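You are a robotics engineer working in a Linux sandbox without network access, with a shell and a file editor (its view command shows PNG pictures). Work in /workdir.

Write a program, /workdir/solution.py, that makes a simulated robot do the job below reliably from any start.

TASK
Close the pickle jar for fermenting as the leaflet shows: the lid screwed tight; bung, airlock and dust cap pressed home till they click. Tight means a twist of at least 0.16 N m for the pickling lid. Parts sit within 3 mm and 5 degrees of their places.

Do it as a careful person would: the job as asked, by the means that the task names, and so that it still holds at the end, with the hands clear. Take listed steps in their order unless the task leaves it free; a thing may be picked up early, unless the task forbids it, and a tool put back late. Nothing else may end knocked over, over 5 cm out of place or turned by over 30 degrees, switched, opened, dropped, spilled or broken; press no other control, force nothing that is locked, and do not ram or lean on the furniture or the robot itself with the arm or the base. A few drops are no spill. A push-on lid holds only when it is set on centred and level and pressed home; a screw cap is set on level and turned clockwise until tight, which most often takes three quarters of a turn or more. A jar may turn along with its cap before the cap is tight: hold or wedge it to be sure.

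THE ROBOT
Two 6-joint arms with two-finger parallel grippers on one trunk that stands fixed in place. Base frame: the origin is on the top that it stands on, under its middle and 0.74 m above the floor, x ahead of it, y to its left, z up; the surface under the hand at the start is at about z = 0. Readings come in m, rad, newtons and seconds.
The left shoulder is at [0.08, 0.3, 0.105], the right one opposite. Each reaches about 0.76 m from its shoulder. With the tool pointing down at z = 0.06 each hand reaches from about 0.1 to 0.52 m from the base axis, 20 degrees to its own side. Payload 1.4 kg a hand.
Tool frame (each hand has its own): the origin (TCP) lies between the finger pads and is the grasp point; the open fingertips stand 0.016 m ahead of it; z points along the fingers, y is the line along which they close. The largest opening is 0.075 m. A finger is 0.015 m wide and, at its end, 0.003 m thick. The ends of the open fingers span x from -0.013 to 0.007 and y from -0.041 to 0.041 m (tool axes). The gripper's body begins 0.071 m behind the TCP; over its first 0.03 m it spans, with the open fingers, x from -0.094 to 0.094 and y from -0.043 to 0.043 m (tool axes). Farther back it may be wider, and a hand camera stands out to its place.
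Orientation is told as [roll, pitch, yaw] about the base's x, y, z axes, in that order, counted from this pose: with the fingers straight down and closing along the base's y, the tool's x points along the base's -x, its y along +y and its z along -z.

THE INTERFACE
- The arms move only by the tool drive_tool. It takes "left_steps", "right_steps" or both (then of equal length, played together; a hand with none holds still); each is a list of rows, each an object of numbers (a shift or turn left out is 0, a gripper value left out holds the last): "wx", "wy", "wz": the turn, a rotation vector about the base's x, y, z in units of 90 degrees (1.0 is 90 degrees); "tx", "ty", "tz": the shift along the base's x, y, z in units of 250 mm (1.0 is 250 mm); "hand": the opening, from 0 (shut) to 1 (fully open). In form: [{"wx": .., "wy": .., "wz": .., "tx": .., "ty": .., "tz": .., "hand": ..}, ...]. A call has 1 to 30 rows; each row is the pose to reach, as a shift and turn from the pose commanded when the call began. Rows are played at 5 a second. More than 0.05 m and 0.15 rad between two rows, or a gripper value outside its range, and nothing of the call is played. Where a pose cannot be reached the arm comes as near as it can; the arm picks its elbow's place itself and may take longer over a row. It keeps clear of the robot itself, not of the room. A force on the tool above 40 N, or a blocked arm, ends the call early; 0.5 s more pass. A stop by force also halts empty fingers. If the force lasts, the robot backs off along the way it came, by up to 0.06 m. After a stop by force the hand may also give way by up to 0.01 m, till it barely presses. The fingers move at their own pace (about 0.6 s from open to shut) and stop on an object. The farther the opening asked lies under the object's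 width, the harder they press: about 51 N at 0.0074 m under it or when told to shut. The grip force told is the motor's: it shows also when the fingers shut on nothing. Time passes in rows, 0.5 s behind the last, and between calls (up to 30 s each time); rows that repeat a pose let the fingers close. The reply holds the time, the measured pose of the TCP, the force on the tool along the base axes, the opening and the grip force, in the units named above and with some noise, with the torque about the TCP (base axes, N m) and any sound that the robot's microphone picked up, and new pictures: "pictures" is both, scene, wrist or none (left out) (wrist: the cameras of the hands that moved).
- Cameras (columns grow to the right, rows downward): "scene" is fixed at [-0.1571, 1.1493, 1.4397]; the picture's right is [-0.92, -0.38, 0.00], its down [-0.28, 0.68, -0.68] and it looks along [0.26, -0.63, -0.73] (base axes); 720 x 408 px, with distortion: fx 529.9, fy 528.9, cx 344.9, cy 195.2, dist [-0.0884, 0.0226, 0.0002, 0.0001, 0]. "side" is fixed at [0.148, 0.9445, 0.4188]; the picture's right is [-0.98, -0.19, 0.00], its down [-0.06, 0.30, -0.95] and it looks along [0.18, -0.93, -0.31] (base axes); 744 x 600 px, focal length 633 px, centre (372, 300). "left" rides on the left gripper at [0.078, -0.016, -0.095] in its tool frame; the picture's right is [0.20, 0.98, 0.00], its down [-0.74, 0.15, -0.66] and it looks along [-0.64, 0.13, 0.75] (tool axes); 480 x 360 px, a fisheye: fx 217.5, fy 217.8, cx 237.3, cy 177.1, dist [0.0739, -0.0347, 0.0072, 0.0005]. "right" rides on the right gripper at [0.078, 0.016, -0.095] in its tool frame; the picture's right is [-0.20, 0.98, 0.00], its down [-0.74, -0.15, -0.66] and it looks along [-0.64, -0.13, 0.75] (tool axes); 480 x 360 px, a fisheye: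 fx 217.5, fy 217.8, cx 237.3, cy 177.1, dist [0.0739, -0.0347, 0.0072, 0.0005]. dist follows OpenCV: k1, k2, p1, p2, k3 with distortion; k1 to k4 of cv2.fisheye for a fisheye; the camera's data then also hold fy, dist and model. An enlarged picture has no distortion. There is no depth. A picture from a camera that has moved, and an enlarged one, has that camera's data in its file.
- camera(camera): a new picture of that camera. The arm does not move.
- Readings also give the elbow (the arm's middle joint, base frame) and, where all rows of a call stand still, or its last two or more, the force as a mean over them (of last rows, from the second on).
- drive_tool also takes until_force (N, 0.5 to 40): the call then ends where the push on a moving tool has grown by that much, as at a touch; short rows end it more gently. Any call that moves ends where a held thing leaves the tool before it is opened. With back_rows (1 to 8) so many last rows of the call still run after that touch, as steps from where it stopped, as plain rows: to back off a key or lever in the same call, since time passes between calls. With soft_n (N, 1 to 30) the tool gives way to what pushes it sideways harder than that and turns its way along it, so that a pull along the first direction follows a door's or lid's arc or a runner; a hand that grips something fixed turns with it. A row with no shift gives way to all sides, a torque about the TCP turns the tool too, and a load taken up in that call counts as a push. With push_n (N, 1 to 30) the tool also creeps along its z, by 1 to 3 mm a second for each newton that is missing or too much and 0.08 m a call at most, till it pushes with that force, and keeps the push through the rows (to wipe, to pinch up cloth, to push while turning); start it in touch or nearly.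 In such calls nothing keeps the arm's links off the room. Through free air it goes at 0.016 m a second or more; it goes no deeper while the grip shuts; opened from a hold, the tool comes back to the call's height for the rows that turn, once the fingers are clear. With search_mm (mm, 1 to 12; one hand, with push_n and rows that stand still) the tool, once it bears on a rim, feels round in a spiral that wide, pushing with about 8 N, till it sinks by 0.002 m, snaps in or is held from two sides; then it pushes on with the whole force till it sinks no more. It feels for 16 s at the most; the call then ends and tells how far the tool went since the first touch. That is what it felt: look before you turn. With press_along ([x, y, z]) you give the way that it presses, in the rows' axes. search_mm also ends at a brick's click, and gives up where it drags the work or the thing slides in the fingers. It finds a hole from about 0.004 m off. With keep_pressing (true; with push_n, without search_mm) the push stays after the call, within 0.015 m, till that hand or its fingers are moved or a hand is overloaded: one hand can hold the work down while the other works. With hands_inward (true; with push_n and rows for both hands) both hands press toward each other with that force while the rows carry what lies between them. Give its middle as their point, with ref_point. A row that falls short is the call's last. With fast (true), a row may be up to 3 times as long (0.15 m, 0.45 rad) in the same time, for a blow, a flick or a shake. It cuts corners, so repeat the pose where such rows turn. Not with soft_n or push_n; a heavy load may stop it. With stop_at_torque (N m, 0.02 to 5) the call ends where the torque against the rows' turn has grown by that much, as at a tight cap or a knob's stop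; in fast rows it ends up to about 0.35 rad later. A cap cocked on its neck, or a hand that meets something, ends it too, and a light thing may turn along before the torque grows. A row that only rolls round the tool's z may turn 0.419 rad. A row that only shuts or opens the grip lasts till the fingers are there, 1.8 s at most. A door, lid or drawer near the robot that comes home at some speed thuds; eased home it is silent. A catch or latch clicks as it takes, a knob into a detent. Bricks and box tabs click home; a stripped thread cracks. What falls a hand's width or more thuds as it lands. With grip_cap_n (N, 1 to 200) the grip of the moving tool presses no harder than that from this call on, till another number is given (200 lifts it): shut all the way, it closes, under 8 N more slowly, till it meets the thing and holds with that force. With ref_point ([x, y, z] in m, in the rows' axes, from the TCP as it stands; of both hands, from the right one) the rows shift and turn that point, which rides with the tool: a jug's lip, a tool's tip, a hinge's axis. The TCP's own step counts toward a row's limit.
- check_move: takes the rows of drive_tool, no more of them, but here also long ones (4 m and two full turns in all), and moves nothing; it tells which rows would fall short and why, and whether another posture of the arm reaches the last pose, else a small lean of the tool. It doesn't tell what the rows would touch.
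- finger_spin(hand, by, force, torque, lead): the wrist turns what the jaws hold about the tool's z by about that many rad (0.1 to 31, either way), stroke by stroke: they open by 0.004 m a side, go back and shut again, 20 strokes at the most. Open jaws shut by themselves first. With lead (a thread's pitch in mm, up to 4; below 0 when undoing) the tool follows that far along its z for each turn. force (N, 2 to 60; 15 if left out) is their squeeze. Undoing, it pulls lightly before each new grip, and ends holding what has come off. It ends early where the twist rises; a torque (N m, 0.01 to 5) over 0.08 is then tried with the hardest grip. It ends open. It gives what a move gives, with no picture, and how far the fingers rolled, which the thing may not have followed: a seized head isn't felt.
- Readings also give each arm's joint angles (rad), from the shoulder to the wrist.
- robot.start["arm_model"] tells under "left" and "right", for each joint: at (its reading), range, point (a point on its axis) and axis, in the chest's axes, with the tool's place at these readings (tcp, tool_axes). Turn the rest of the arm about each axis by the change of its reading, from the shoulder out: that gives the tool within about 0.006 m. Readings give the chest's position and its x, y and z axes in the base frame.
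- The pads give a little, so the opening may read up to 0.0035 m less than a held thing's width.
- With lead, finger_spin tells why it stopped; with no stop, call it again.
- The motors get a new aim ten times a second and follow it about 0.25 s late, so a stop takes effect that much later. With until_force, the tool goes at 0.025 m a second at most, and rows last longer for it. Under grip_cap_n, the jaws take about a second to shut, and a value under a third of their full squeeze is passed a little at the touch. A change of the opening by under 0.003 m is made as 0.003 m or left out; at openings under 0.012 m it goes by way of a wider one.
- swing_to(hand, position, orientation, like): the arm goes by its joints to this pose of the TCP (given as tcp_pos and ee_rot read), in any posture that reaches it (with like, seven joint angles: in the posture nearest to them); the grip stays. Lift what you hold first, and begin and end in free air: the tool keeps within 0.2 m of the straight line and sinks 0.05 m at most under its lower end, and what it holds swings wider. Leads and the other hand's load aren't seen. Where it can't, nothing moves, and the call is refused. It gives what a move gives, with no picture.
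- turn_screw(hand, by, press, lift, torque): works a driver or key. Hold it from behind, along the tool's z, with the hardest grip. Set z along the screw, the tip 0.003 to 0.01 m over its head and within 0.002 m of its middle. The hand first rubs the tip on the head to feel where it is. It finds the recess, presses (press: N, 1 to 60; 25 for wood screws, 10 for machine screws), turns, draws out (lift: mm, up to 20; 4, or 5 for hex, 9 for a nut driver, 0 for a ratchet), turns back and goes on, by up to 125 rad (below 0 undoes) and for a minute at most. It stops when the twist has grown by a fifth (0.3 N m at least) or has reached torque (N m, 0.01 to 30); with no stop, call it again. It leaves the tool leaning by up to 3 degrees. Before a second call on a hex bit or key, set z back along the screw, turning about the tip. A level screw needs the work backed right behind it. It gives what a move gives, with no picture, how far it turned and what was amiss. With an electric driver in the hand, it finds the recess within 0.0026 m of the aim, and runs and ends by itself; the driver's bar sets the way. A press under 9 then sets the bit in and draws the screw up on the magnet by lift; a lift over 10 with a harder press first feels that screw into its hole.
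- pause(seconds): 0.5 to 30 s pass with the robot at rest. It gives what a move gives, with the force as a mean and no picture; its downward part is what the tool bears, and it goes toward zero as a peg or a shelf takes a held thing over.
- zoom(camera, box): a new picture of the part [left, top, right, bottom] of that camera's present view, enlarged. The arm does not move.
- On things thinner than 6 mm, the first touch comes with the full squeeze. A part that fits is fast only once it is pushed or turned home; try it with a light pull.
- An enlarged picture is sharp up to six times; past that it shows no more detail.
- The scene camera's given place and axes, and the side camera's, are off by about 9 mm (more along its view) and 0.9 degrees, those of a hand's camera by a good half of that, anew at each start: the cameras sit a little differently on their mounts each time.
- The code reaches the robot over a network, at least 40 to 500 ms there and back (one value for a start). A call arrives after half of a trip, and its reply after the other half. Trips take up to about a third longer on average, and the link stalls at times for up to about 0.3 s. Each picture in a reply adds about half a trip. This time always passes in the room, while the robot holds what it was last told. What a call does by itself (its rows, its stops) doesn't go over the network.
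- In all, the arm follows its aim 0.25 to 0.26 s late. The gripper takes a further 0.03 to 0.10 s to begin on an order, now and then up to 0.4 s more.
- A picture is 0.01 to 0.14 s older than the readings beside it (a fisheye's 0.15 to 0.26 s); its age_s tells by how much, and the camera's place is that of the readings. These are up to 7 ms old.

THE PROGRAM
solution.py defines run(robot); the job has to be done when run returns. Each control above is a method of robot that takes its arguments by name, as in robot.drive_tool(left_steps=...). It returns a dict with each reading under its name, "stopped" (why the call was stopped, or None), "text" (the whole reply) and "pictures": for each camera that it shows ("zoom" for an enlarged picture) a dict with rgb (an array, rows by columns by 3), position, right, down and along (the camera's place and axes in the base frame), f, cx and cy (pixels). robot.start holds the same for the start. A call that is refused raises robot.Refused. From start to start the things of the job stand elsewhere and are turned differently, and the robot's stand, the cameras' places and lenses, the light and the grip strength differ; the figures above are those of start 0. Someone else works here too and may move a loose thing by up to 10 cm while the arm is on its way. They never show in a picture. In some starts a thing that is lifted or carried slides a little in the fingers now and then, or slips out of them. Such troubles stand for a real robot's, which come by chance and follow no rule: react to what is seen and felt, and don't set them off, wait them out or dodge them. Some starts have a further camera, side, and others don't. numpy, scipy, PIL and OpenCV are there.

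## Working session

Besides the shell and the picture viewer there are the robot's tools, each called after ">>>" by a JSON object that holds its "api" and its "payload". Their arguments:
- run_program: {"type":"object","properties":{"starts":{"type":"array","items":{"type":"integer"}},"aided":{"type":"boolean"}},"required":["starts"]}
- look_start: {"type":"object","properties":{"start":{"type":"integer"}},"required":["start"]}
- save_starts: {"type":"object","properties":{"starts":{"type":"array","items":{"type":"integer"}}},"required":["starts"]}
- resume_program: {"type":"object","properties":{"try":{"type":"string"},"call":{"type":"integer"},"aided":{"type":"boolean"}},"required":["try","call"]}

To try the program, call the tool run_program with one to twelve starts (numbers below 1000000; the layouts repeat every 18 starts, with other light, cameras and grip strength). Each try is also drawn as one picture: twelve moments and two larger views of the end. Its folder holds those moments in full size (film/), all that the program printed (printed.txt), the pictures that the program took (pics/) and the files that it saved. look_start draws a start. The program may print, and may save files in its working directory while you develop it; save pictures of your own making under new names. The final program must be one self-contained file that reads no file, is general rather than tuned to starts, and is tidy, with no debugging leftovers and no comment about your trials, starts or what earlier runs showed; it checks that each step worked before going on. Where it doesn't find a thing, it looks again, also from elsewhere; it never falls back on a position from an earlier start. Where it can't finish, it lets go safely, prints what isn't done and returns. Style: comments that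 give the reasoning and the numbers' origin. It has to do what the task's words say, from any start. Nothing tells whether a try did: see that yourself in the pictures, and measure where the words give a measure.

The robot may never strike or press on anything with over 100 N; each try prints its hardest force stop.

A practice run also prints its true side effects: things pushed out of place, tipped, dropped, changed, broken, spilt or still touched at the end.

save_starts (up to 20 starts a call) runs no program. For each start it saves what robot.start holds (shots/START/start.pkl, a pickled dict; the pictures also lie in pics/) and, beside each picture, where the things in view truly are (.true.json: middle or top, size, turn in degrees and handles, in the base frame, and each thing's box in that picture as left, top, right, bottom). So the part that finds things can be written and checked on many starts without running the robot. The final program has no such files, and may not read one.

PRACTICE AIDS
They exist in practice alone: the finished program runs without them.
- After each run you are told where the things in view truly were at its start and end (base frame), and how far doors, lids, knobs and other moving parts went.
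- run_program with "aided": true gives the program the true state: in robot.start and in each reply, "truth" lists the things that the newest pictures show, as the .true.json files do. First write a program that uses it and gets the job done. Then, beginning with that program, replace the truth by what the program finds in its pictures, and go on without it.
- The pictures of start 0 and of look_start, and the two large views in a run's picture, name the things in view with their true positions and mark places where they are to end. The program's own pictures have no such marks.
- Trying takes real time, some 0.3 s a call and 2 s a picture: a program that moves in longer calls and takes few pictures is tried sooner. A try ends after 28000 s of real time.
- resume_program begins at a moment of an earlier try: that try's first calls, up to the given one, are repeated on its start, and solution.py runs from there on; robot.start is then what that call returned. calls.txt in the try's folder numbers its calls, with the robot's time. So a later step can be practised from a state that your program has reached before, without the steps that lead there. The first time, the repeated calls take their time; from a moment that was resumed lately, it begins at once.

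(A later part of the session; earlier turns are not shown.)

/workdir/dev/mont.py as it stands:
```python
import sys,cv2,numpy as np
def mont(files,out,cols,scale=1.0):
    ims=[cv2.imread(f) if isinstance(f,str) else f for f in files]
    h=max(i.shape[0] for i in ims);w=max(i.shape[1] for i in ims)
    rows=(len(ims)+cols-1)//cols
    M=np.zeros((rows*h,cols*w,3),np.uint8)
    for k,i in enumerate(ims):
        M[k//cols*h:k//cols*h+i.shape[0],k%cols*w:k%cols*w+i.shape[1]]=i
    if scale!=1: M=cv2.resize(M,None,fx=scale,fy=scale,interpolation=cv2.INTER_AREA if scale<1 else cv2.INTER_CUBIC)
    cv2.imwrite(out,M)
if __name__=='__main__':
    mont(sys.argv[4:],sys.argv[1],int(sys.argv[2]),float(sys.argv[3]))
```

View /workdir/dev/m1.png

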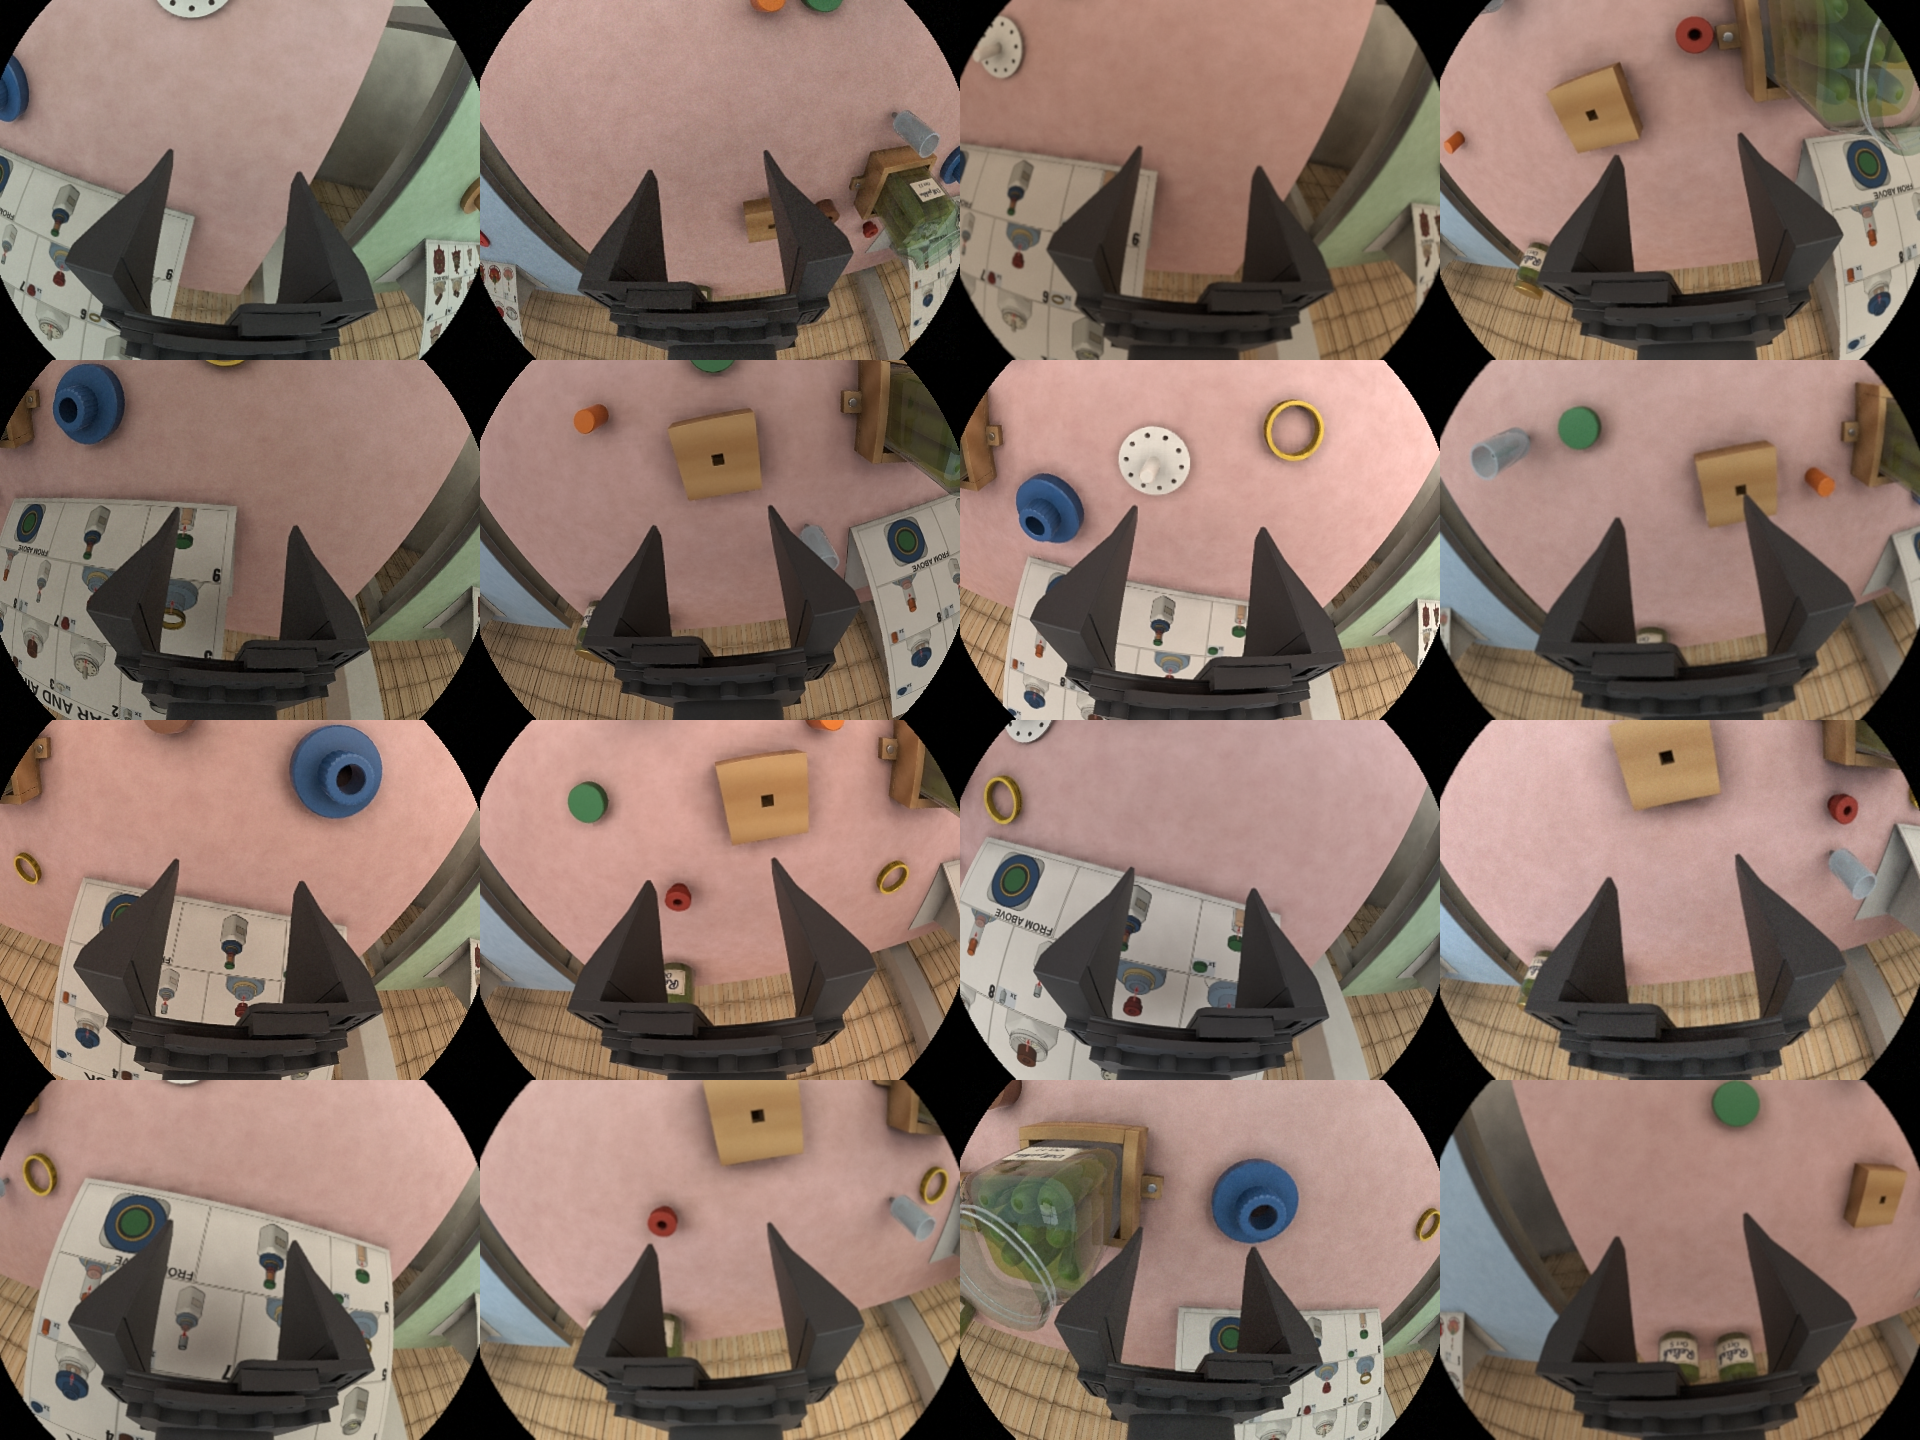

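```bash
cd /workdir; cat > dev/kin1.py <<'E'
import pickle,numpy as np
from scipy.spatial.transform import Rotation as Rot
np.set_printoptions(precision=4,suppress=True,linewidth=200)
def fk(m,q,ret=False):
    R=np.eye(3);t=np.zeros(3);P=[];A=[]
    for i in range(7):
        a=np.array(m['axis'][i]);p=np.array(m['point'][i])
        P.append(R@p+t);A.append(R@a)
        if not a.any(): continue
        Ri=Rot.from_rotvec(a/np.linalg.norm(a)*(q[i]-m['at'][i])).as_matrix()
        t=t+R@(p-Ri@p);R=R@Ri
    T=R@np.array(m['tcp'])+t+[0,0,.105];RR=R@np.array(m['tool_axes']).T
    return (T,RR,np.array(P),np.array(A)) if ret else (T,RR)
for s in (0,1,5,12):
  st=pickle.load(open(f'shots/{s}/start.pkl','rb'))
  for h in ('left','right'):
    m=st['arm_model'][h]
    T,R,P,A=fk(m,[0,0,0,np.pi/2,np.pi/2,np.pi/2,0],True)
    print(s,h,T,R.ravel());
    if s<2: print(np.c_[P,A])
E
python3 dev/kin1.py
```

```text
0 left [0.281  0.3001 0.1887] [-1. -0. -0. -0.  1.  0.  0.  0. -1.]
[[ 0.06    0.3    -0.0409  0.      0.     -1.    ]
 [ 0.08    0.3     0.     -0.      1.      0.    ]
 [ 0.08    0.3     0.      0.      0.      0.    ]
 [ 0.08    0.3     0.264  -0.      1.     -0.    ]
 [ 0.325   0.3     0.324  -0.      1.     -0.    ]
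 [ 0.3645  0.3     0.25    1.      0.     -0.    ]
 [ 0.325   0.3     0.2147  0.     -0.      1.    ]]
0 right [ 0.281  -0.3     0.1887] [-1.     -0.0001 -0.     -0.0001  1.     -0.0001  0.     -0.0001 -1.    ]
[[ 0.06   -0.3    -0.0409  0.      0.      1.    ]
 [ 0.08   -0.3    -0.     -0.0001  1.      0.    ]
 [ 0.08   -0.3    -0.      0.      0.      0.    ]
 [ 0.0799 -0.2999  0.264  -0.0001  1.     -0.    ]
 [ 0.325  -0.2999  0.324  -0.0001  1.     -0.    ]
 [ 0.3645 -0.3     0.2501 -1.     -0.0001  0.    ]
 [ 0.325  -0.3     0.2147 -0.     -0.0001 -1.    ]]
1 left [0.281  0.3    0.1887] [-1.     -0.     -0.     -0.0001  1.      0.     -0.      0.     -1.    ]
[[ 0.06    0.3    -0.0409  0.      0.     -1.    ]
 [ 0.08    0.3     0.     -0.      1.      0.    ]
 [ 0.08    0.3     0.      0.      0.      0.    ]
 [ 0.0799  0.3     0.264  -0.      1.     -0.    ]
 [ 0.325   0.3     0.324  -0.      1.      0.    ]
 [ 0.3645  0.3     0.25    1.      0.     -0.    ]
 [ 0.3249  0.3     0.2147  0.     -0.      1.    ]]
1 right [ 0.281  -0.3     0.1887] [-1.     -0.0001 -0.     -0.0001  1.     -0.      0.0001 -0.     -1.    ]
[[ 0.06   -0.3    -0.0409  0.      0.      1.    ]
 [ 0.08   -0.3     0.     -0.      1.      0.    ]
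 [ 0.08   -0.3     0.      0.      0.      0.    ]
 [ 0.0801 -0.3     0.2641 -0.      1.     -0.    ]
 [ 0.325  -0.3     0.324  -0.      1.      0.    ]
 [ 0.3645 -0.3     0.25   -1.     -0.      0.0001]
 [ 0.325  -0.3     0.2147 -0.     -0.     -1.    ]]
5 left [0.281  0.3    0.1887] [-1.     -0.     -0.     -0.      1.     -0.0001  0.     -0.0001 -1.    ]
5 right [ 0.281  -0.3     0.1888] [-1.     -0.0001  0.0002 -0.0001  1.     -0.0001 -0.0002 -0.0001 -1.    ]
12 left [0.2809 0.3    0.1887] [-1.      0.0001 -0.      0.0001  1.     -0.0001  0.     -0.0001 -1.    ]
12 right [ 0.281  -0.3     0.1887] [-1.     -0.0001 -0.0001 -0.0001  1.      0.0001  0.0001  0.0001 -1.    ]
```

```bash
cd /workdir; cat > dev/kin.py <<'E'
import numpy as np
from scipy.spatial.transform import Rotation as Rot
BASE={'left':np.array([.06,.3]),'right':np.array([.06,-.3])}
SIGN={'left':-1,'right':1}
LIM=np.array([[-2.58309,3.01942],[-1.53589,2.05949],[0.03491,3.05433],[-1.53589,1.53589],[0.03491,3.10669],[-2.05949,2.05949]])
R0=np.diag([-1.,1,-1])
def rz(a): c,s=np.cos(a),np.sin(a);return np.array([[c,-s,0],[s,c,0],[0,0,1]])
def ry(a): c,s=np.cos(a),np.sin(a);return np.array([[c,0,s],[0,1,0],[-s,0,c]])
def rx(a): c,s=np.cos(a),np.sin(a);return np.array([[1,0,0],[0,c,-s],[0,s,c]])
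def tool(yaw,tilt): return rz(yaw)@ry(-tilt)@R0
FORE=np.hypot(.245,.06);FA=np.arctan2(.06,.245)
def ik(h,p,R):
    W=p-.1663*R[:,2]-.044*R[:,0]
    d=W[:2]-BASE[h];az=np.arctan2(d[1],d[0]);r=np.hypot(*d)
    L=rz(-az)@R;z=L[:,2]
    pitch=np.arctan2(z[0],z[2])%(2*np.pi)
    b=np.arcsin(np.clip(z[1],-1,1))
    M=(ry(pitch-np.pi)@rx(b)).T@L@R0
    roll=np.arctan2(M[1,0],M[0,0])
    x=r-.02-.074*np.sin(pitch);y=W[2]-.105-.074*np.cos(pitch)
    D=np.hypot(x,y);c=(D*D-.264**2-FORE**2)/(2*.264*FORE)
    if abs(c)>1: return None
    e=np.arccos(c)
    q2=np.arctan2(x,y)-np.arctan2(FORE*np.sin(e),.264+FORE*np.cos(e))
    q3=e+FA
    s=SIGN[h]
    return np.array([s*az,q2,q3,pitch-q2-q3,np.pi/2-s*b,-s*roll])
def fk(h,q,all=False):
    s=SIGN[h]
    R=rz(s*q[0]);p0=np.r_[BASE[h],.105];A=[np.array([0,0,s*1.])];P=[p0];p=p0+R@[.02,0,0];P.append(p);A+= [R[:,1]]*3
    R=R@ry(q[1]);p=p+R@[0,0,.264];P.append(p)
    R=R@ry(q[2]-np.pi/2);p=p+R@[.245,0,.06];P.append(p)
    R=R@ry(q[3]-np.pi/2);p=p+R@[0,0,-.074];P.append(p);A.append(-s*R[:,0])
    R=R@rx(-s*(q[4]-np.pi/2));P.append(p);A.append(-s*R[:,2])
    R=R@rz(-s*q[5])@R0
    p=p+R@[.044,0,.1663]
    return (p,R,np.array(P),np.array(A)) if all else (p,R)
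def margin(h,p,R):
    q=ik(h,p,R)
    if q is None: return -1
    return min((q-LIM[:,0]).min(),(LIM[:,1]-q).min())
if __name__=='__main__':
    np.set_printoptions(precision=3,suppress=True)
    print(fk('left',[0.005,0.436,1.257,1.447,1.569,0.007]))
    rng=np.random.default_rng(0)
    for h in BASE:
        q=np.array([.3,.4,1.2,1.1,1.9,.7]);print(ik(h,*fk(h,q)))
    for r in (.15,.2,.25,.3,.35,.4,.45,.5,.55,.6,.65):
        s=''
        for z in (.02,.08,.15,.2,.23,.27,.3):
            ok=[t for t in range(-60,91,2) if margin('right',np.array([.06+r,-.3,z]),tool(0,np.radians(t)))>.03]
            s+=f' z{z}:{(ok[0],ok[-1]) if ok else None}'
        print(r,s)
    for t in (20,25,30,35,40,-30,-45):
      for r in (.33,.385,.44,.5):
        s=''
        for z in (.02,.185,.21,.25,.29):
            ok=[y for y in range(0,181,2) if margin('right',np.array([.06+r,-.3,z]),tool(np.radians(y),np.radians(t)))>.03]
            s+=f' z{z}:{(ok[0],ok[-1]) if ok else None}'
        print('tilt',t,r,s)
E
python3 dev/kin.py
```

```text
(array([0.398, 0.298, 0.134]), array([[-1.   , -0.002,  0.002],
       [-0.002,  1.   , -0.002],
       [-0.002, -0.002, -1.   ]]))
[0.3 0.4 1.2 1.1 1.9 0.7]
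[0.3 0.4 1.2 1.1 1.9 0.7]
0.15  z0.02:(-56, 50) z0.08:(-34, 56) z0.15:(-4, 66) z0.2:(14, 74) z0.23:(24, 74) z0.27:(34, 74) z0.3:(40, 74)
0.2  z0.02:(-44, 54) z0.08:(-28, 68) z0.15:(-6, 76) z0.2:(10, 84) z0.23:(18, 90) z0.27:(28, 90) z0.3:(34, 90)
0.25  z0.02:(-34, 58) z0.08:(-22, 70) z0.15:(-4, 88) z0.2:(8, 90) z0.23:(16, 90) z0.27:(24, 90) z0.3:(32, 90)
0.3  z0.02:(-26, 66) z0.08:(-16, 76) z0.15:(-2, 90) z0.2:(10, 90) z0.23:(16, 90) z0.27:(24, 90) z0.3:(30, 90)
0.35  z0.02:(-18, 78) z0.08:(-10, 88) z0.15:(2, 90) z0.2:(12, 90) z0.23:(18, 90) z0.27:(26, 90) z0.3:(32, 90)
0.4  z0.02:(-10, 80) z0.08:(-2, 90) z0.15:(8, 90) z0.2:(16, 90) z0.23:(22, 90) z0.27:(30, 90) z0.3:(34, 90)
0.45  z0.02:(-2, 84) z0.08:(4, 90) z0.15:(14, 90) z0.2:(22, 90) z0.23:(28, 90) z0.27:(34, 90) z0.3:(40, 90)
0.5  z0.02:(8, 88) z0.08:(14, 90) z0.15:(24, 90) z0.2:(30, 90) z0.23:(36, 90) z0.27:(42, 90) z0.3:(48, 90)
0.55  z0.02:(20, 90) z0.08:(26, 90) z0.15:(34, 90) z0.2:(40, 90) z0.23:(44, 90) z0.27:(50, 90) z0.3:(56, 90)
0.6  z0.02:(32, 90) z0.08:(36, 90) z0.15:(44, 90) z0.2:(50, 90) z0.23:(54, 90) z0.27:(60, 90) z0.3:(64, 90)
0.65  z0.02:(44, 90) z0.08:(48, 90) z0.15:(54, 90) z0.2:(60, 90) z0.23:(64, 90) z0.27:(70, 90) z0.3:(74, 90)
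tilt 20 0.33  z0.02:(0, 112) z0.185:(0, 72) z0.21:(0, 54) z0.25:None z0.29:None
tilt 20 0.385  z0.02:(0, 112) z0.185:(0, 60) z0.21:(0, 40) z0.25:None z0.29:None
tilt 20 0.44  z0.02:(0, 112) z0.185:(0, 34) z0.21:None z0.25:None z0.29:None
tilt 20 0.5  z0.02:(0, 92) z0.185:None z0.21:None z0.25:None z0.29:None
tilt 25 0.33  z0.02:(0, 108) z0.185:(0, 74) z0.21:(0, 62) z0.25:(0, 36) z0.29:None
tilt 25 0.385  z0.02:(0, 108) z0.185:(0, 66) z0.21:(0, 54) z0.25:(0, 22) z0.29:None
tilt 25 0.44  z0.02:(0, 110) z0.185:(0, 50) z0.21:(0, 34) z0.25:None z0.29:None
tilt 25 0.5  z0.02:(0, 90) z0.185:None z0.21:None z0.25:None z0.29:None
tilt 30 0.33  z0.02:(0, 104) z0.185:(0, 74) z0.21:(0, 64) z0.25:(0, 48) z0.29:(0, 20)
tilt 30 0.385  z0.02:(0, 106) z0.185:(0, 70) z0.21:(0, 60) z0.25:(0, 42) z0.29:None
tilt 30 0.44  z0.02:(0, 106) z0.185:(0, 58) z0.21:(0, 48) z0.25:(0, 20) z0.29:None
tilt 30 0.5  z0.02:(0, 88) z0.185:(0, 30) z0.21:None z0.25:None z0.29:None
tilt 35 0.33  z0.02:(0, 102) z0.185:(0, 74) z0.21:(0, 66) z0.25:(0, 54) z0.29:(0, 36)
tilt 35 0.385  z0.02:(0, 102) z0.185:(0, 72) z0.21:(0, 64) z0.25:(0, 50) z0.29:(0, 30)
tilt 35 0.44  z0.02:(0, 104) z0.185:(0, 64) z0.21:(0, 56) z0.25:(0, 38) z0.29:None
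tilt 35 0.5  z0.02:(0, 86) z0.185:(0, 46) z0.21:(0, 32) z0.25:None z0.29:None
tilt 40 0.33  z0.02:(0, 98) z0.185:(0, 74) z0.21:(0, 68) z0.25:(0, 58) z0.29:(0, 44)
tilt 40 0.385  z0.02:(0, 100) z0.185:(0, 72) z0.21:(0, 66) z0.25:(0, 56) z0.29:(0, 42)
tilt 40 0.44  z0.02:(0, 98) z0.185:(0, 66) z0.21:(0, 60) z0.25:(0, 48) z0.29:(0, 30)
tilt 40 0.5  z0.02:(0, 86) z0.185:(0, 54) z0.21:(0, 46) z0.25:(0, 22) z0.29:None
tilt -30 0.33  z0.02:(44, 132) z0.185:(102, 132) z0.21:(112, 132) z0.25:(126, 132) z0.29:None
tilt -30 0.385  z0.02:(62, 128) z0.185:(106, 128) z0.21:(112, 128) z0.25:(126, 128) z0.29:None
tilt -30 0.44  z0.02:(78, 126) z0.185:(112, 126) z0.21:(118, 126) z0.25:None z0.29:None
tilt -30 0.5  z0.02:(94, 126) z0.185:(120, 126) z0.21:None z0.25:None z0.29:None
tilt -45 0.33  z0.02:(68, 134) z0.185:(104, 134) z0.21:(108, 134) z0.25:(118, 134) z0.29:(126, 134)
tilt -45 0.385  z0.02:(78, 130) z0.185:(104, 130) z0.21:(108, 130) z0.25:(116, 130) z0.29:(124, 130)
tilt -45 0.44  z0.02:(86, 126) z0.185:(108, 126) z0.21:(110, 126) z0.25:(118, 126) z0.29:(124, 126)
tilt -45 0.5  z0.02:(96, 124) z0.185:(112, 124) z0.21:(116, 124) z0.25:(122, 124) z0.29:None
```

```bash
cd /workdir; cat > dev/base.py <<'E'
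import numpy as np, cv2, pickle, time, os, sys
np.set_printoptions(precision=4,suppress=True,linewidth=200)
class A:
    def __init__(s,robot,h):
        s.robot=robot;s.h=h;s.read(robot.start);s.cp,s.cR=s.p.copy(),s.R.copy()
    def read(s,r):
        s.r=r;h=s.h
        s.p=np.array(r[h+'_tcp_pos']);s.R=Rot.from_euler('xyz',r[h+'_ee_rot']).as_matrix()@R0
        s.F=np.array(r[h+'_force']);s.M=np.array(r[h+'_moment']);s.q=np.delete(r[h+'_joint angles'],2);s.open=r[h+'_opening']
    def rows(s,p,R=None,hand=None,step=.04,rstep=.13,hold=0,n=None):
        R=s.cR if R is None else R
        d=np.array(p)-s.cp;w=Rot.from_matrix(R@s.cR.T).as_rotvec()
        n=n or max(1,int(np.ceil(max(np.linalg.norm(d)/step,np.linalg.norm(w)/rstep))))
        out=[]
        for k in list(range(1,n+1))+[n]*hold:
            row=dict(zip(('tx','ty','tz','wx','wy','wz'),map(float,np.r_[d*k/n/.25,w*k/n/(np.pi/2)])))
            if hand is not None: row['hand']=hand
            out.append(row)
        return out
    def go(s,p,R=None,hand=None,step=.04,rstep=.13,hold=0,n=None,tag='',**kw):
        R=s.cR if R is None else R
        r=s.robot.drive_tool(**{s.h+'_steps':s.rows(p,R,hand,step,rstep,hold,n)},**kw)
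        s.cp,s.cR=np.array(p,float),R;s.read(r)
        print(tag,f"t={r['t']:.1f}",'cmd',s.cp,'err mm',np.round((s.p-s.cp)*1e3,1),'deg',np.round(np.degrees(Rot.from_matrix(s.R@s.cR.T).as_rotvec()),1),'F',s.F,'M',s.M,'open',s.open,r[s.h+'_grip_force'],r['stopped'] or '')
        return r
def zoom(robot,cam,box,name,extra=None):
    r=robot.zoom(camera=cam,box=[float(b) for b in box]);q=r['pictures']['zoom']
    pickle.dump((q,extra),open(name+'.pkl','wb'));cv2.imwrite(name+'.png',q['rgb'][:,:,::-1]);return r
E
cat > dev/mk.sh <<'E'
#!/bin/bash
cd /workdir; (sed '/^if __name__/,$d' dev/kin.py; cat dev/base.py; cat $1) > solution.py
E
chmod +x dev/mk.sh
cat > dev/e1.py <<'E'
def run(robot):
    print(os.getcwd(), os.path.exists('/workdir/dev/kin.py'), [a for a in dir(robot) if a[0]!='_'])
    a=A(robot,'left')
    r=a.go([.3,.45,.12],tool(0,0));print(r['text']);print({k:v for k,v in r.items() if k not in('text','truth')})
    r=zoom(robot,'side',[100,150,500,500],'g0',a.r[ 'text']);print(r.keys())
    a.go([.3,.45,.12],tool(-np.pi/2,0))
    zoom(robot,'side',[100,150,500,500],'g1',a.r[ 'text'])
    a.go([.3,.45,.12],hand=0)
    zoom(robot,'side',[100,150,500,500],'g2',a.r[ 'text'])
    a.go([.35,.4,.2],tool(0,np.radians(35)),hand=1)
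    a.go([.42,.3,.22],tool(0,np.radians(35)))
    r=robot.pause(seconds=1);print(r['text'])
    for ax in range(3):
        for d in [1,1,1,1,1,1,-1,-1,-1,-1,-1,-1,-1,-1,-1,-1,4]:
            p=a.cp.copy();p[ax]+=d*1e-3;a.go(p,tag=f'ax{ax} {d}')
    for o in (1,.66,.33,0):
        a.go(a.cp,hand=o)
        zoom(robot,'left',[130,60,350,280],f'f{o}',a.r['text'])
    print(robot.check_move(left_steps=a.rows([.4,.3,.25],tool(0,0),n=3)))
E
dev/mk.sh dev/e1.py
```

```text
(no output)
```

>>> {"api": "run_program", "payload": {"starts": [0], "aided": true}}

```text
start 0: the program ran to its end; ended at 67 s after 69 calls; force stops 0; side effects: none; picture: runs/004_start0/film.png
truly, at the start (base frame, m): pressing disc middle [0.39, 0.095, 0.02], turned -143.0 degrees; stoneware weight middle [0.457, 0.36, 0.014], turned -89.0 degrees; day ring middle [0.261, 0.198, 0.006], turned 167.0 degrees; airlock bell middle [0.259, -0.182, 0.017], turned -38.0 degrees; pickling lid middle [0.168, 0.085, 0.021], turned -165.0 degrees; rubber bung middle [0.533, -0.233, 0.013], turned -75.0 degrees; airlock middle [0.225, -0.331, 0.038], turned 50.0 degrees; dust cap middle [0.323, -0.414, 0.007], turned 67.0 degrees; airlock block middle [0.39, -0.29, 0.014], turned -90.0 degrees; pickle jar middle [0.35, -0.07, 0.086], turned -90.0 degrees; pickling leaflet middle [0.66, 0.245, 0.133], turned -92.0 degrees; canning jar middle [0.7, -0.49, 0.059], turned -76.0 degrees; canning jar middle [0.67, -0.6, 0.059], turned -101.0 degrees
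truly, at the end (base frame, m): pressing disc middle [0.39, 0.095, 0.02], turned -143.0 degrees; stoneware weight middle [0.457, 0.36, 0.014], turned -89.0 degrees; day ring middle [0.261, 0.198, 0.006], turned 167.0 degrees; airlock bell middle [0.259, -0.182, 0.017], turned -38.0 degrees; pickling lid middle [0.168, 0.085, 0.021], turned -165.0 degrees; rubber bung middle [0.533, -0.233, 0.013], turned -75.0 degrees; airlock middle [0.225, -0.331, 0.038], turned 50.0 degrees; dust cap middle [0.323, -0.414, 0.007], turned 67.0 degrees; airlock block middle [0.39, -0.29, 0.014], turned -90.0 degrees; pickle jar middle [0.35, -0.07, 0.086], turned -90.0 degrees; pickling leaflet middle [0.66, 0.245, 0.133], turned -92.0 degrees; canning jar middle [0.7, -0.49, 0.059], turned -76.0 degrees; canning jar middle [0.67, -0.6, 0.059], turned -101.0 degrees
err mm [ 0.4  0.6 -0.2] deg [-0.2 -0.   0.2] F [-0.4  0.7  0.5] M [-0.01 -0.02  0.  ] open 0.0 38.7 
{'stopped': None, 'text': 'left hand would fall short: row 2, 3 (row 2: joint 4 at its end (1 is at the shoulder); short by 0.006 m and 0.087 rad; no clear posture reaches the last pose from here; it does with the tool turned by [0.367, -0.367, 0.0] rad about the base axes)', 'left hand would fall short': 'row 2, 3 (row 2: joint 4 at its end (1 is at the shoulder); short by 0.006 m and 0.087 rad; no clear posture reaches the last pose from here; it does with the tool turned by [0.367, -0.367, 0.0] rad about the base axes)', 'truth': [{'name': 'pressing disc', 'centre': [0.39, 0.095, 0.02], 'size': [0.072, 0.072, 0.04], 'yaw': -143.0, 'tilt': 0, 'foot_top_z': [0.0, 0.04]}, {'name': 'stoneware weight', 'centre': [0.457, 0.36, 0.014], 'size': [0.042, 0.04, 0.028], 'yaw': -89.0, 'tilt': 0, 'foot_top_z': [0.0, 0.028]}, {'name':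 'day ring', 'centre': [0.261, 0.198, 0.006], 'size': [0.058, 0.057, 0.012], 'yaw': 167.0, 'tilt': 0, 'foot_top_z': [0.0, 0.012]}, {'name': 'airlock bell', 'centre': [0.259, -0.182, 0.017], 'size': [0.024, 0.024, 0.033], 'yaw': -38.0, 'tilt': 0, 'foot_top_z': [0.0, 0.033]}, {'name': 'pickling lid', 'centre': [0.168, 0.085, 0.021], 'size': [0.095, 0.095, 0.042], 'yaw': -165.0, 'tilt': 0, 'foot_top_z': [0.0, 0.042]}, {'name': 'rubber bung', 'centre': [0.533, -0.233, 0.013], 'size': [0.033, 0.031, 0.026], 'yaw': -75.0, 'tilt': 0, 'foot_top_z': [0.0, 0.026]}, {'name': 'airlock', 'centre': [0.225, -0.331, 0.038], 'size': [0.036, 0.036, 0.076], 'yaw': 50.0, 'tilt': 0, 'foot_top_z': [0.0, 0.076]}, {'name': 'dust cap', 'centre': [0.323, -0.414, 0.007], 'size': [0.044, 0.044, 0.013], 'yaw': 67.0, 'tilt': 0, 'foot_top_z': [0.0, 0.013]}, {'name': 'airlock block', 'centre': [0.39, -0.29, 0.014], 'size': [0.08, 0.08, 0.028], 'yaw': -90.0, 'tilt': 0, 'foot_top_z': [0.0, 0.028]}, {'name': 'pickle jar', 'centre': [0.35, -0.07, 0.086], 'size': [0.092, 0.092, 0.155], 'yaw': -90.0, 'tilt': 0, 'foot_top_z': [0.008, 0.163]}, {'name': 'pickling leaflet', 'centre': [0.66, 0.245, 0.133], 'size': [0.42, 0.193, 0.265], 'yaw': -92.0, 'tilt': 0, 'foot_top_z': [0.0, 0.265]}, {'name': 'canning jar', 'centre': [0.7, -0.49, 0.059], 'size': [0.078, 0.074, 0.118], 'yaw': -76.0, 'tilt': 0, 'foot_top_z': [0.0, 0.118]}, {'name': 'canning jar', 'centre': [0.67, -0.6, 0.059], 'size': [0.078, 0.074, 0.118], 'yaw': -101.0, 'tilt': 0, 'foot_top_z': [0.0, 0.118]}], 'pictures': {}}
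```

```bash
cd /workdir/runs; d=$(ls -d 0* | tail -1); cat $d/printed.txt; cd $d; python3 ../../dev/mont.py ../../dev/m1.png 3 0.9 g0.png g1.png g2.png f1.png f0.33.png f0.png
```

```text
/workdir/runs/004_start0 True ['Refused', 'start']
 t=1.6 cmd [0.3  0.45 0.12] err mm [-1.7 -1.1 -1.4] deg [0.2 0.2 0.2] F [1.3 1.5 0.5] M [0.02 0.03 0.01] open 0.075 0.0 
t: 1.6
left_tcp_pos: [0.2983, 0.4489, 0.1186]
left_ee_rot: [0.004, 0.003, 0.003]
left_force: [1.3, 1.5, 0.5]
left_moment: [0.02, 0.03, 0.01]
left_opening: 0.075
left_grip_force: 0.0
left_joint angles: [-0.483, 0.182, 0.0, 1.653, 1.309, 1.574, -0.48]
left_elbow: [0.1199, 0.3309, 0.365]
right_tcp_pos: [0.399, -0.2978, 0.1309]
right_ee_rot: [0.002, -0.004, -0.002]
right_force: [-0.1, 0.1, -0.5]
right_moment: [0.01, 0.02, -0.01]
right_opening: 0.075
right_grip_force: 0.1
right_joint angles: [0.005, 0.433, 0.0, 1.271, 1.433, 1.569, 0.007]
right_elbow: [0.1911, -0.2989, 0.3451]
left joints allow a turn about the tool's z of: [1.571, -2.618]
chest position: [-0.0002, 0.0, 0.105]
chest axes: [[1.0, 0.0, 0.0], [0.0, 1.0, 0.0], [0.0, 0.0, 1.0]]
{'stopped': None, 't': 1.6, 'left_tcp_pos': [0.2983, 0.4489, 0.1186], 'left_ee_rot': [0.004, 0.003, 0.003], 'left_force': [1.3, 1.5, 0.5], 'left_moment': [0.02, 0.03, 0.01], 'left_opening': 0.075, 'left_grip_force': 0.0, 'left_joint angles': [-0.483, 0.182, 0.0, 1.653, 1.309, 1.574, -0.48], 'left_elbow': [0.1199, 0.3309, 0.365], 'right_tcp_pos': [0.399, -0.2978, 0.1309], 'right_ee_rot': [0.002, -0.004, -0.002], 'right_force': [-0.1, 0.1, -0.5], 'right_moment': [0.01, 0.02, -0.01], 'right_opening': 0.075, 'right_grip_force': 0.1, 'right_joint angles': [0.005, 0.433, 0.0, 1.271, 1.433, 1.569, 0.007], 'right_elbow': [0.1911, -0.2989, 0.3451], "left joints allow a turn about the tool's z of":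 [1.571, -2.618], 'chest position': [-0.0002, 0.0, 0.105], 'chest axes': [[1.0, 0.0, 0.0], [0.0, 1.0, 0.0], [0.0, 0.0, 1.0]], 'pictures': {}}
dict_keys(['stopped', 'text', '1.71 times; it has an f, cx and cy of its own', 'truth', 'pictures'])
 t=5.4 cmd [0.3  0.45 0.12] err mm [ 0.2  0.1 -0.5] deg [0.1 0.  0.1] F [0.7 0.  0.9] M [ 0.01 -0.01  0.03] open 0.075 0.0 
 t=7.1 cmd [0.3  0.45 0.12] err mm [-0.1 -0.4 -0.5] deg [ 0.1 -0.  -0. ] F [ 0.4 -1.1  0.4] M [-0.02  0.01 -0.02] open 0.0 38.4 
 t=10.8 cmd [0.35 0.4  0.2 ] err mm [-1.1  0.2 -1.8] deg [-0.1  0.2 -0.4] F [0.3 0.1 0.6] M [-0.01  0.03  0.  ] open 0.075 0.2 
 t=12.2 cmd [0.42 0.3  0.22] err mm [-0.3  0.4 -0.1] deg [-0.2 -0.  -0. ] F [-2.5  0.5 -0.6] M [ 0.03 -0.04 -0.02] open 0.075 0.1 
t: 14.0
left_tcp_pos: [0.4199, 0.3003, 0.2201]
left_ee_rot: [-0.005, -0.613, 0.0]
left_force: [-0.5, -0.4, 0.0]
left_mean force: [-0.61, -0.07, -0.6]
left_moment: [-0.01, 0.01, -0.03]
left_opening: 0.075
left_grip_force: 0.1
left_joint angles: [-0.003, -0.014, 0.0, 1.531, 1.012, 1.564, -0.002]
left_elbow: [0.0761, 0.3, 0.3691]
right_tcp_pos: [0.3989, -0.2978, 0.1309]
right_ee_rot: [0.002, -0.004, -0.003]
right_force: [-0.3, -0.1, -0.5]
right_mean force: [0.15, 0.01, 0.02]
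right_moment: [-0.02, -0.02, 0.02]
right_opening: 0.075
right_grip_force: 0.1
right_joint angles: [0.003, 0.433, 0.0, 1.271, 1.433, 1.569, 0.007]
right_elbow: [0.1911, -0.2989, 0.3451]
chest position: [-0.0002, 0.0, 0.105]
chest axes: [[1.0, 0.0, 0.0], [0.0, 1.0, 0.0], [0.0, 0.0, 1.0]]
ax0 1 t=15.0 cmd [0.421 0.3   0.22 ] err mm [0.3 0.4 0.4] deg [-0.2 -0.1 -0.2] F [-0.9  0.2 -0.6] M [-0.02  0.   -0.01] open 0.075 0.0 
ax0 1 t=16.0 cmd [0.422 0.3   0.22 ] err mm [0.4 0.6 0.5] deg [-0.2 -0.1 -0. ] F [2.4 0.4 1.3] M [ 0.   -0.01  0.02] open 0.075 0.1 
ax0 1 t=16.9 cmd [0.423 0.3   0.22 ] err mm [-0.3  0.6 -0.4] deg [-0.2 -0.  -0. ] F [-1.1 -0.9 -0.4] M [ 0.01 -0.01 -0.01] open 0.075 0.1 
ax0 1 t=17.9 cmd [0.424 0.3   0.22 ] err mm [-0.2  0.5  0.3] deg [-0.2 -0.  -0. ] F [-0.3  0.3 -1.3] M [-0.03 -0.03  0.  ] open 0.075 0.1 
ax0 1 t=18.8 cmd [0.425 0.3   0.22 ] err mm [0.2 0.2 0.1] deg [-0.2 -0.  -0.2] F [-0.6 -0.8 -0.5] M [-0.01  0.01 -0.03] open 0.075 0.0 
ax0 1 t=19.7 cmd [0.426 0.3   0.22 ] err mm [0.5 0.2 0.2] deg [-0.2 -0.1 -0. ] F [-0.7 -0.2 -0.6] M [ 0.02 -0.01 -0.02] open 0.075 0.1 
ax0 -1 t=20.6 cmd [0.425 0.3   0.22 ] err mm [ 1.2 -0.3  0.4] deg [-0.2 -0.1 -0.2] F [ 0.  -0.4 -0.7] M [-0.03 -0.01 -0.02] open 0.075 0.0 
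ax0 -1 t=21.5 cmd [0.424 0.3   0.22 ] err mm [ 0.7 -0.4 -0.6] deg [-0.2  0.1 -0. ] F [2.5 0.3 1.2] M [-0.04  0.03 -0.01] open 0.075 0.0 
ax0 -1 t=22.4 cmd [0.423 0.3   0.22 ] err mm [ 0.4 -0.2 -1.1] deg [-0.2  0.2 -0.1] F [ 1.2 -0.1  0.4] M [ 0.    0.02 -0.03] open 0.075 0.1 
ax0 -1 t=23.4 cmd [0.422 0.3   0.22 ] err mm [ 1.4 -0.2 -1.1] deg [-0.2  0.2 -0.1] F [ 0.6 -0.2  0.7] M [ 0.03  0.   -0.01] open 0.075 0.0 
ax0 -1 t=24.3 cmd [0.421 0.3   0.22 ] err mm [ 1.  -0.3 -0.4] deg [-0.2  0.1 -0. ] F [ 1.2  0.  -0.3] M [ 0.   -0.01 -0.01] open 0.075 0.1 
ax0 -1 t=25.2 cmd [0.42 0.3  0.22] err mm [ 1.5 -0.2  0.3] deg [-0.2 -0.   0.1] F [-0.2  0.   0.5] M [ 0.02 -0.01  0.01] open 0.075 0.0 
ax0 -1 t=26.1 cmd [0.419 0.3   0.22 ] err mm [1.1 0.  0.1] deg [-0.2 -0.   0.1] F [ 0.4 -0.4  0.2] M [-0.01  0.    0.01] open 0.075 0.1 
ax0 -1 t=27.0 cmd [0.418 0.3   0.22 ] err mm [0.7 0.4 0.2] deg [-0.2 -0.   0.1] F [ 2.1 -0.6  0.3] M [-0.04 -0.03  0.03] open 0.075 0.1 
ax0 -1 t=27.9 cmd [0.417 0.3   0.22 ] err mm [1.2 0.2 0.2] deg [-0.2 -0.   0.1] F [ 0.1  1.2 -0.1] M [0.05 0.01 0.  ] open 0.075 0.0 
ax0 -1 t=28.8 cmd [0.416 0.3   0.22 ] err mm [0.8 0.2 0.3] deg [-0.2 -0.   0.1] F [0.7 0.1 0.3] M [ 0.   -0.01  0.01] open 0.075 0.1 
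ax0 4 t=29.8 cmd [0.42 0.3  0.22] err mm [-0.3 -0.1 -0.3] deg [-0.2  0.1 -0. ] F [-1.8  0.6 -1.4] M [-0.01 -0.02 -0.02] open 0.075 0.1 
ax1 1 t=30.7 cmd [0.42  0.301 0.22 ] err mm [-0.2 -0.4 -0.4] deg [-0.2  0.1  0.1] F [ 0.2 -0.2  0.4] M [ 0.   -0.02  0.  ] open 0.075 0.0 
ax1 1 t=31.6 cmd [0.42  0.302 0.22 ] err mm [-0.1 -0.2 -0.6] deg [-0.1  0.1  0.2] F [-0.2 -0.8 -0.5] M [-0.03 -0.01 -0.01] open 0.075 0.1 
ax1 1 t=32.5 cmd [0.42  0.303 0.22 ] err mm [-0.4  0.4 -0.6] deg [-0.1  0.2  0.2] F [ 1.2 -1.   0.5] M [0.01 0.03 0.03] open 0.075 0.0 
ax1 1 t=33.4 cmd [0.42  0.304 0.22 ] err mm [0.5 0.3 0. ] deg [-0.1 -0.   0.3] F [ 0.  -0.2 -0.8] M [ 0.   -0.01 -0.01] open 0.075 0.1 
ax1 1 t=34.3 cmd [0.42  0.305 0.22 ] err mm [0.5 0.2 0.4] deg [-0.1 -0.   0.3] F [ 0.9 -0.3 -0.2] M [-0.03  0.01  0.02] open 0.075 0.0 
ax1 1 t=35.2 cmd [0.42  0.306 0.22 ] err mm [ 0.6 -0.6  0.4] deg [-0.1 -0.   0.3] F [-1.  -0.4 -1.9] M [-0.02  0.    0.02] open 0.075 0.1 
ax1 -1 t=36.1 cmd [0.42  0.305 0.22 ] err mm [0.6 0.4 0.4] deg [-0.1 -0.   0.3] F [-0.5  0.4 -0.4] M [0. 0. 0.] open 0.075 0.1 
ax1 -1 t=37.0 cmd [0.42  0.304 0.22 ] err mm [0.4 0.6 0.3] deg [-0.1 -0.   0.2] F [ 0.5 -0.2  0.1] M [-0.02 -0.01 -0.01] open 0.075 0.0 
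ax1 -1 t=38.0 cmd [0.42  0.303 0.22 ] err mm [ 0.   0.6 -0.9] deg [-0.1  0.2  0. ] F [0.8 0.2 1.1] M [-0.01  0.02  0.01] open 0.075 0.0 
ax1 -1 t=38.9 cmd [0.42  0.302 0.22 ] err mm [0.4 0.9 0. ] deg [-0.2  0.1 -0.1] F [-0.6  0.5 -0.6] M [ 0.    0.03 -0.02] open 0.075 0.1 
ax1 -1 t=39.8 cmd [0.42  0.301 0.22 ] err mm [ 0.2  0.5 -0.3] deg [-0.2  0.1 -0.1] F [ 0.7 -0.1  0.6] M [ 0.    0.02 -0.04] open 0.075 0.1 
ax1 -1 t=40.8 cmd [0.42 0.3  0.22] err mm [-0.3  1.1 -0.5] deg [-0.2  0.1 -0.1] F [1.5 0.2 0.1] M [0.   0.   0.01] open 0.075 0.0 
ax1 -1 t=41.8 cmd [0.42  0.299 0.22 ] err mm [-0.1  0.7  0.3] deg [-0.2 -0.  -0. ] F [1.  0.5 0.2] M [ 0.05  0.01 -0.01] open 0.075 0.0 
ax1 -1 t=42.7 cmd [0.42  0.298 0.22 ] err mm [-0.1  0.5  0.2] deg [-0.2  0.1 -0. ] F [-0.3  0.3 -1.1] M [-0.04 -0.02 -0.04] open 0.075 0.1 
ax1 -1 t=43.6 cmd [0.42  0.297 0.22 ] err mm [0.3 0.3 0.2] deg [-0.2  0.1 -0. ] F [-0.8  0.2 -0.3] M [0.02 0.   0.01] open 0.075 0.1 
ax1 -1 t=44.5 cmd [0.42  0.296 0.22 ] err mm [-0.1  0.6  0. ] deg [-0.2  0.1 -0. ] F [-0.9  0.  -0.7] M [ 0.    0.   -0.05] open 0.075 0.0 
ax1 4 t=45.5 cmd [0.42 0.3  0.22] err mm [-0.1  0.5  0. ] deg [-0.1  0.1  0.2] F [-1.1 -1.2 -0.9] M [-0.04  0.    0.01] open 0.075 0.0 
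ax2 1 t=46.4 cmd [0.42  0.3   0.221] err mm [0.  0.5 0. ] deg [-0.2 -0.   0.2] F [-0.1  0.5 -0.5] M [ 0.03 -0.02  0.01] open 0.075 0.0 
ax2 1 t=47.4 cmd [0.42  0.3   0.222] err mm [0.4 0.2 0.3] deg [-0.2 -0.1  0.2] F [ 0.2 -0.7  0.3] M [-0.01 -0.03 -0.01] open 0.075 0.0 
ax2 1 t=48.3 cmd [0.42  0.3   0.223] err mm [0.  0.4 0.4] deg [-0.2 -0.1  0.2] F [-0.5  0.1 -1. ] M [ 0.02 -0.02  0.  ] open 0.075 0.2 
ax2 1 t=49.2 cmd [0.42  0.3   0.224] err mm [ 0.5  0.7 -0.1] deg [-0.2 -0.1  0.2] F [-0.5 -0.6 -1.1] M [0.04 0.01 0.04] open 0.075 0.0 
ax2 1 t=50.1 cmd [0.42  0.3   0.225] err mm [0.9 0.5 0.6] deg [-0.2 -0.1  0.2] F [-0.9 -0.8 -1.4] M [0.02 0.   0.01] open 0.075 0.0 
ax2 1 t=51.0 cmd [0.42  0.3   0.226] err mm [ 0.5  0.3 -0.4] deg [-0.2 -0.   0.2] F [-0.6 -0.1 -0.2] M [ 0.01 -0.04  0.04] open 0.075 0.0 
ax2 -1 t=52.0 cmd [0.42  0.3   0.225] err mm [0.5 0.3 0.7] deg [-0.1 -0.1  0.2] F [-1.  -0.5 -0.9] M [-0.03  0.01 -0.01] open 0.075 0.1 
ax2 -1 t=52.9 cmd [0.42  0.3   0.224] err mm [-0.4  0.4  0.4] deg [-0.1  0.1  0.2] F [ 1.8 -0.2  0.6] M [0.01 0.01 0.  ] open 0.075 0.0 
ax2 -1 t=53.8 cmd [0.42  0.3   0.223] err mm [-0.7 -0.2 -0.5] deg [-0.1  0.3  0.1] F [0.1 0.1 1.2] M [ 0.    0.02 -0.01] open 0.075 0.1 
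ax2 -1 t=54.7 cmd [0.42  0.3   0.222] err mm [-1.6  0.2 -1.4] deg [-0.1  0.4  0.2] F [ 1.2 -0.4  1.3] M [0.02 0.04 0.02] open 0.075 0.0 
ax2 -1 t=55.6 cmd [0.42  0.3   0.221] err mm [-1.3  0.6 -1. ] deg [-0.1  0.4  0.2] F [1.4 0.6 0.9] M [0.   0.06 0.  ] open 0.075 0.1 
ax2 -1 t=56.5 cmd [0.42 0.3  0.22] err mm [-1.6  0.2 -0.7] deg [-0.1  0.3  0.1] F [ 1.1 -0.6  0.5] M [-0.02  0.    0.  ] open 0.075 0.1 
ax2 -1 t=57.5 cmd [0.42  0.3   0.219] err mm [-0.6  0.4 -0.2] deg [-0.1  0.2  0.1] F [-0.4  0.2 -0.3] M [-0.01  0.01  0.01] open 0.075 0.0 
ax2 -1 t=58.4 cmd [0.42  0.3   0.218] err mm [-0.5  0.2 -0.7] deg [-0.1  0.3  0.1] F [ 0.   0.2 -0.2] M [-0.01  0.04  0.  ] open 0.075 0.1 
ax2 -1 t=59.3 cmd [0.42  0.3   0.217] err mm [-0.7  0.8 -1.1] deg [-0.1  0.3  0.2] F [ 0.1 -0.5  0.4] M [0. 0. 0.] open 0.075 0.1 
ax2 -1 t=60.2 cmd [0.42  0.3   0.216] err mm [-0.1  0.4  0. ] deg [-0.1  0.2  0.1] F [0.2 0.4 0. ] M [ 0.   -0.01 -0.03] open 0.075 0.0 
ax2 4 t=61.1 cmd [0.42 0.3  0.22] err mm [1.1 0.8 0.1] deg [-0.1 -0.1  0.2] F [-0.9 -0.7 -0.5] M [-0.02  0.    0.02] open 0.075 0.2 
 t=62.1 cmd [0.42 0.3  0.22] err mm [1.1 0.8 0.2] deg [-0.1 -0.1  0.2] F [-0.7 -0.5 -0.5] M [ 0.01 -0.05  0.  ] open 0.075 0.0 
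 t=63.5 cmd [0.42 0.3  0.22] err mm [ 0.3  0.6 -0.1] deg [-0.2 -0.   0.2] F [ 1.1 -0.8  0.4] M [-0.03 -0.02 -0.03] open 0.0501 0.0 
 t=65.0 cmd [0.42 0.3  0.22] err mm [ 0.4  0.6 -0.2] deg [-0.2 -0.   0.2] F [ 0.1 -0.2 -0.6] M [-0.03 -0.02  0.04] open 0.025 0.1 
 t=66.5 cmd [0.42 0.3  0.22] err mm [ 0.4  0.6 -0.2] deg [-0.2 -0.   0.2] F [-0.4  0.7  0.5] M [-0.01 -0.02  0.  ] open 0.0 38.7 
{'stopped': None, 'text': 'left hand would fall short: row 2, 3 (row 2: joint 4 at its end (1 is at the shoulder); short by 0.006 m and 0.087 rad; no clear posture reaches the last pose from here; it does with the tool turned by [0.367, -0.367, 0.0] rad about the base axes)', 'left hand would fall short': 'row 2, 3 (row 2: joint 4 at its end (1 is at the shoulder); short by 0.006 m and 0.087 rad; no clear posture reaches the last pose from here; it does with the tool turned by [0.367, -0.367, 0.0] rad about the base axes)', 'truth': [{'name': 'pressing disc', 'centre': [0.39, 0.095, 0.02], 'size': [0.072, 0.072, 0.04], 'yaw': -143.0, 'tilt': 0, 'foot_top_z': [0.0, 0.04]}, {'name': 'stoneware weight', 'centre': [0.457, 0.36, 0.014], 'size': [0.042, 0.04, 0.028], 'yaw': -89.0, 'tilt': 0, 'foot_top_z': [0.0, 0.028]}, {'name': 'day ring', 'centre': [0.261, 0.198, 0.006], 'size': [0.058, 0.057, 0.012], 'yaw': 167.0, 'tilt': 0, 'foot_top_z': [0.0, 0.012]}, {'name': 'airlock bell', 'centre': [0.259, -0.182, 0.017], 'size': [0.024, 0.024, 0.033], 'yaw': -38.0, 'tilt': 0, 'foot_top_z': [0.0, 0.033]}, {'name': 'pickling lid', 'centre': [0.168, 0.085, 0.021], 'size': [0.095, 0.095, 0.042], 'yaw': -165.0, 'tilt': 0, 'foot_top_z': [0.0, 0.042]}, {'name': 'rubber bung', 'centre': [0.533, -0.233, 0.013], 'size': [0.033, 0.031, 0.026], 'yaw': -75.0, 'tilt': 0, 'foot_top_z': [0.0, 0.026]}, {'name': 'airlock',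 'centre': [0.225, -0.331, 0.038], 'size': [0.036, 0.036, 0.076], 'yaw': 50.0, 'tilt': 0, 'foot_top_z': [0.0, 0.076]}, {'name': 'dust cap', 'centre': [0.323, -0.414, 0.007], 'size': [0.044, 0.044, 0.013], 'yaw': 67.0, 'tilt': 0, 'foot_top_z': [0.0, 0.013]}, {'name': 'airlock block', 'centre': [0.39, -0.29, 0.014], 'size': [0.08, 0.08, 0.028], 'yaw': -90.0, 'tilt': 0, 'foot_top_z': [0.0, 0.028]}, {'name': 'pickle jar', 'centre': [0.35, -0.07, 0.086], 'size': [0.092, 0.092, 0.155], 'yaw': -90.0, 'tilt': 0, 'foot_top_z': [0.008, 0.163]}, {'name': 'pickling leaflet', 'centre': [0.66, 0.245, 0.133], 'size': [0.42, 0.193, 0.265], 'yaw': -92.0, 'tilt': 0, 'foot_top_z': [0.0, 0.265]}, {'name': 'canning jar', 'centre': [0.7, -0.49, 0.059], 'size': [0.078, 0.074, 0.118], 'yaw': -76.0, 'tilt': 0, 'foot_top_z': [0.0, 0.118]}, {'name': 'canning jar', 'centre': [0.67, -0.6, 0.059], 'size': [0.078, 0.074, 0.118], 'yaw': -101.0, 'tilt': 0, 'foot_top_z': [0.0, 0.118]}], 'pictures': {}}
```

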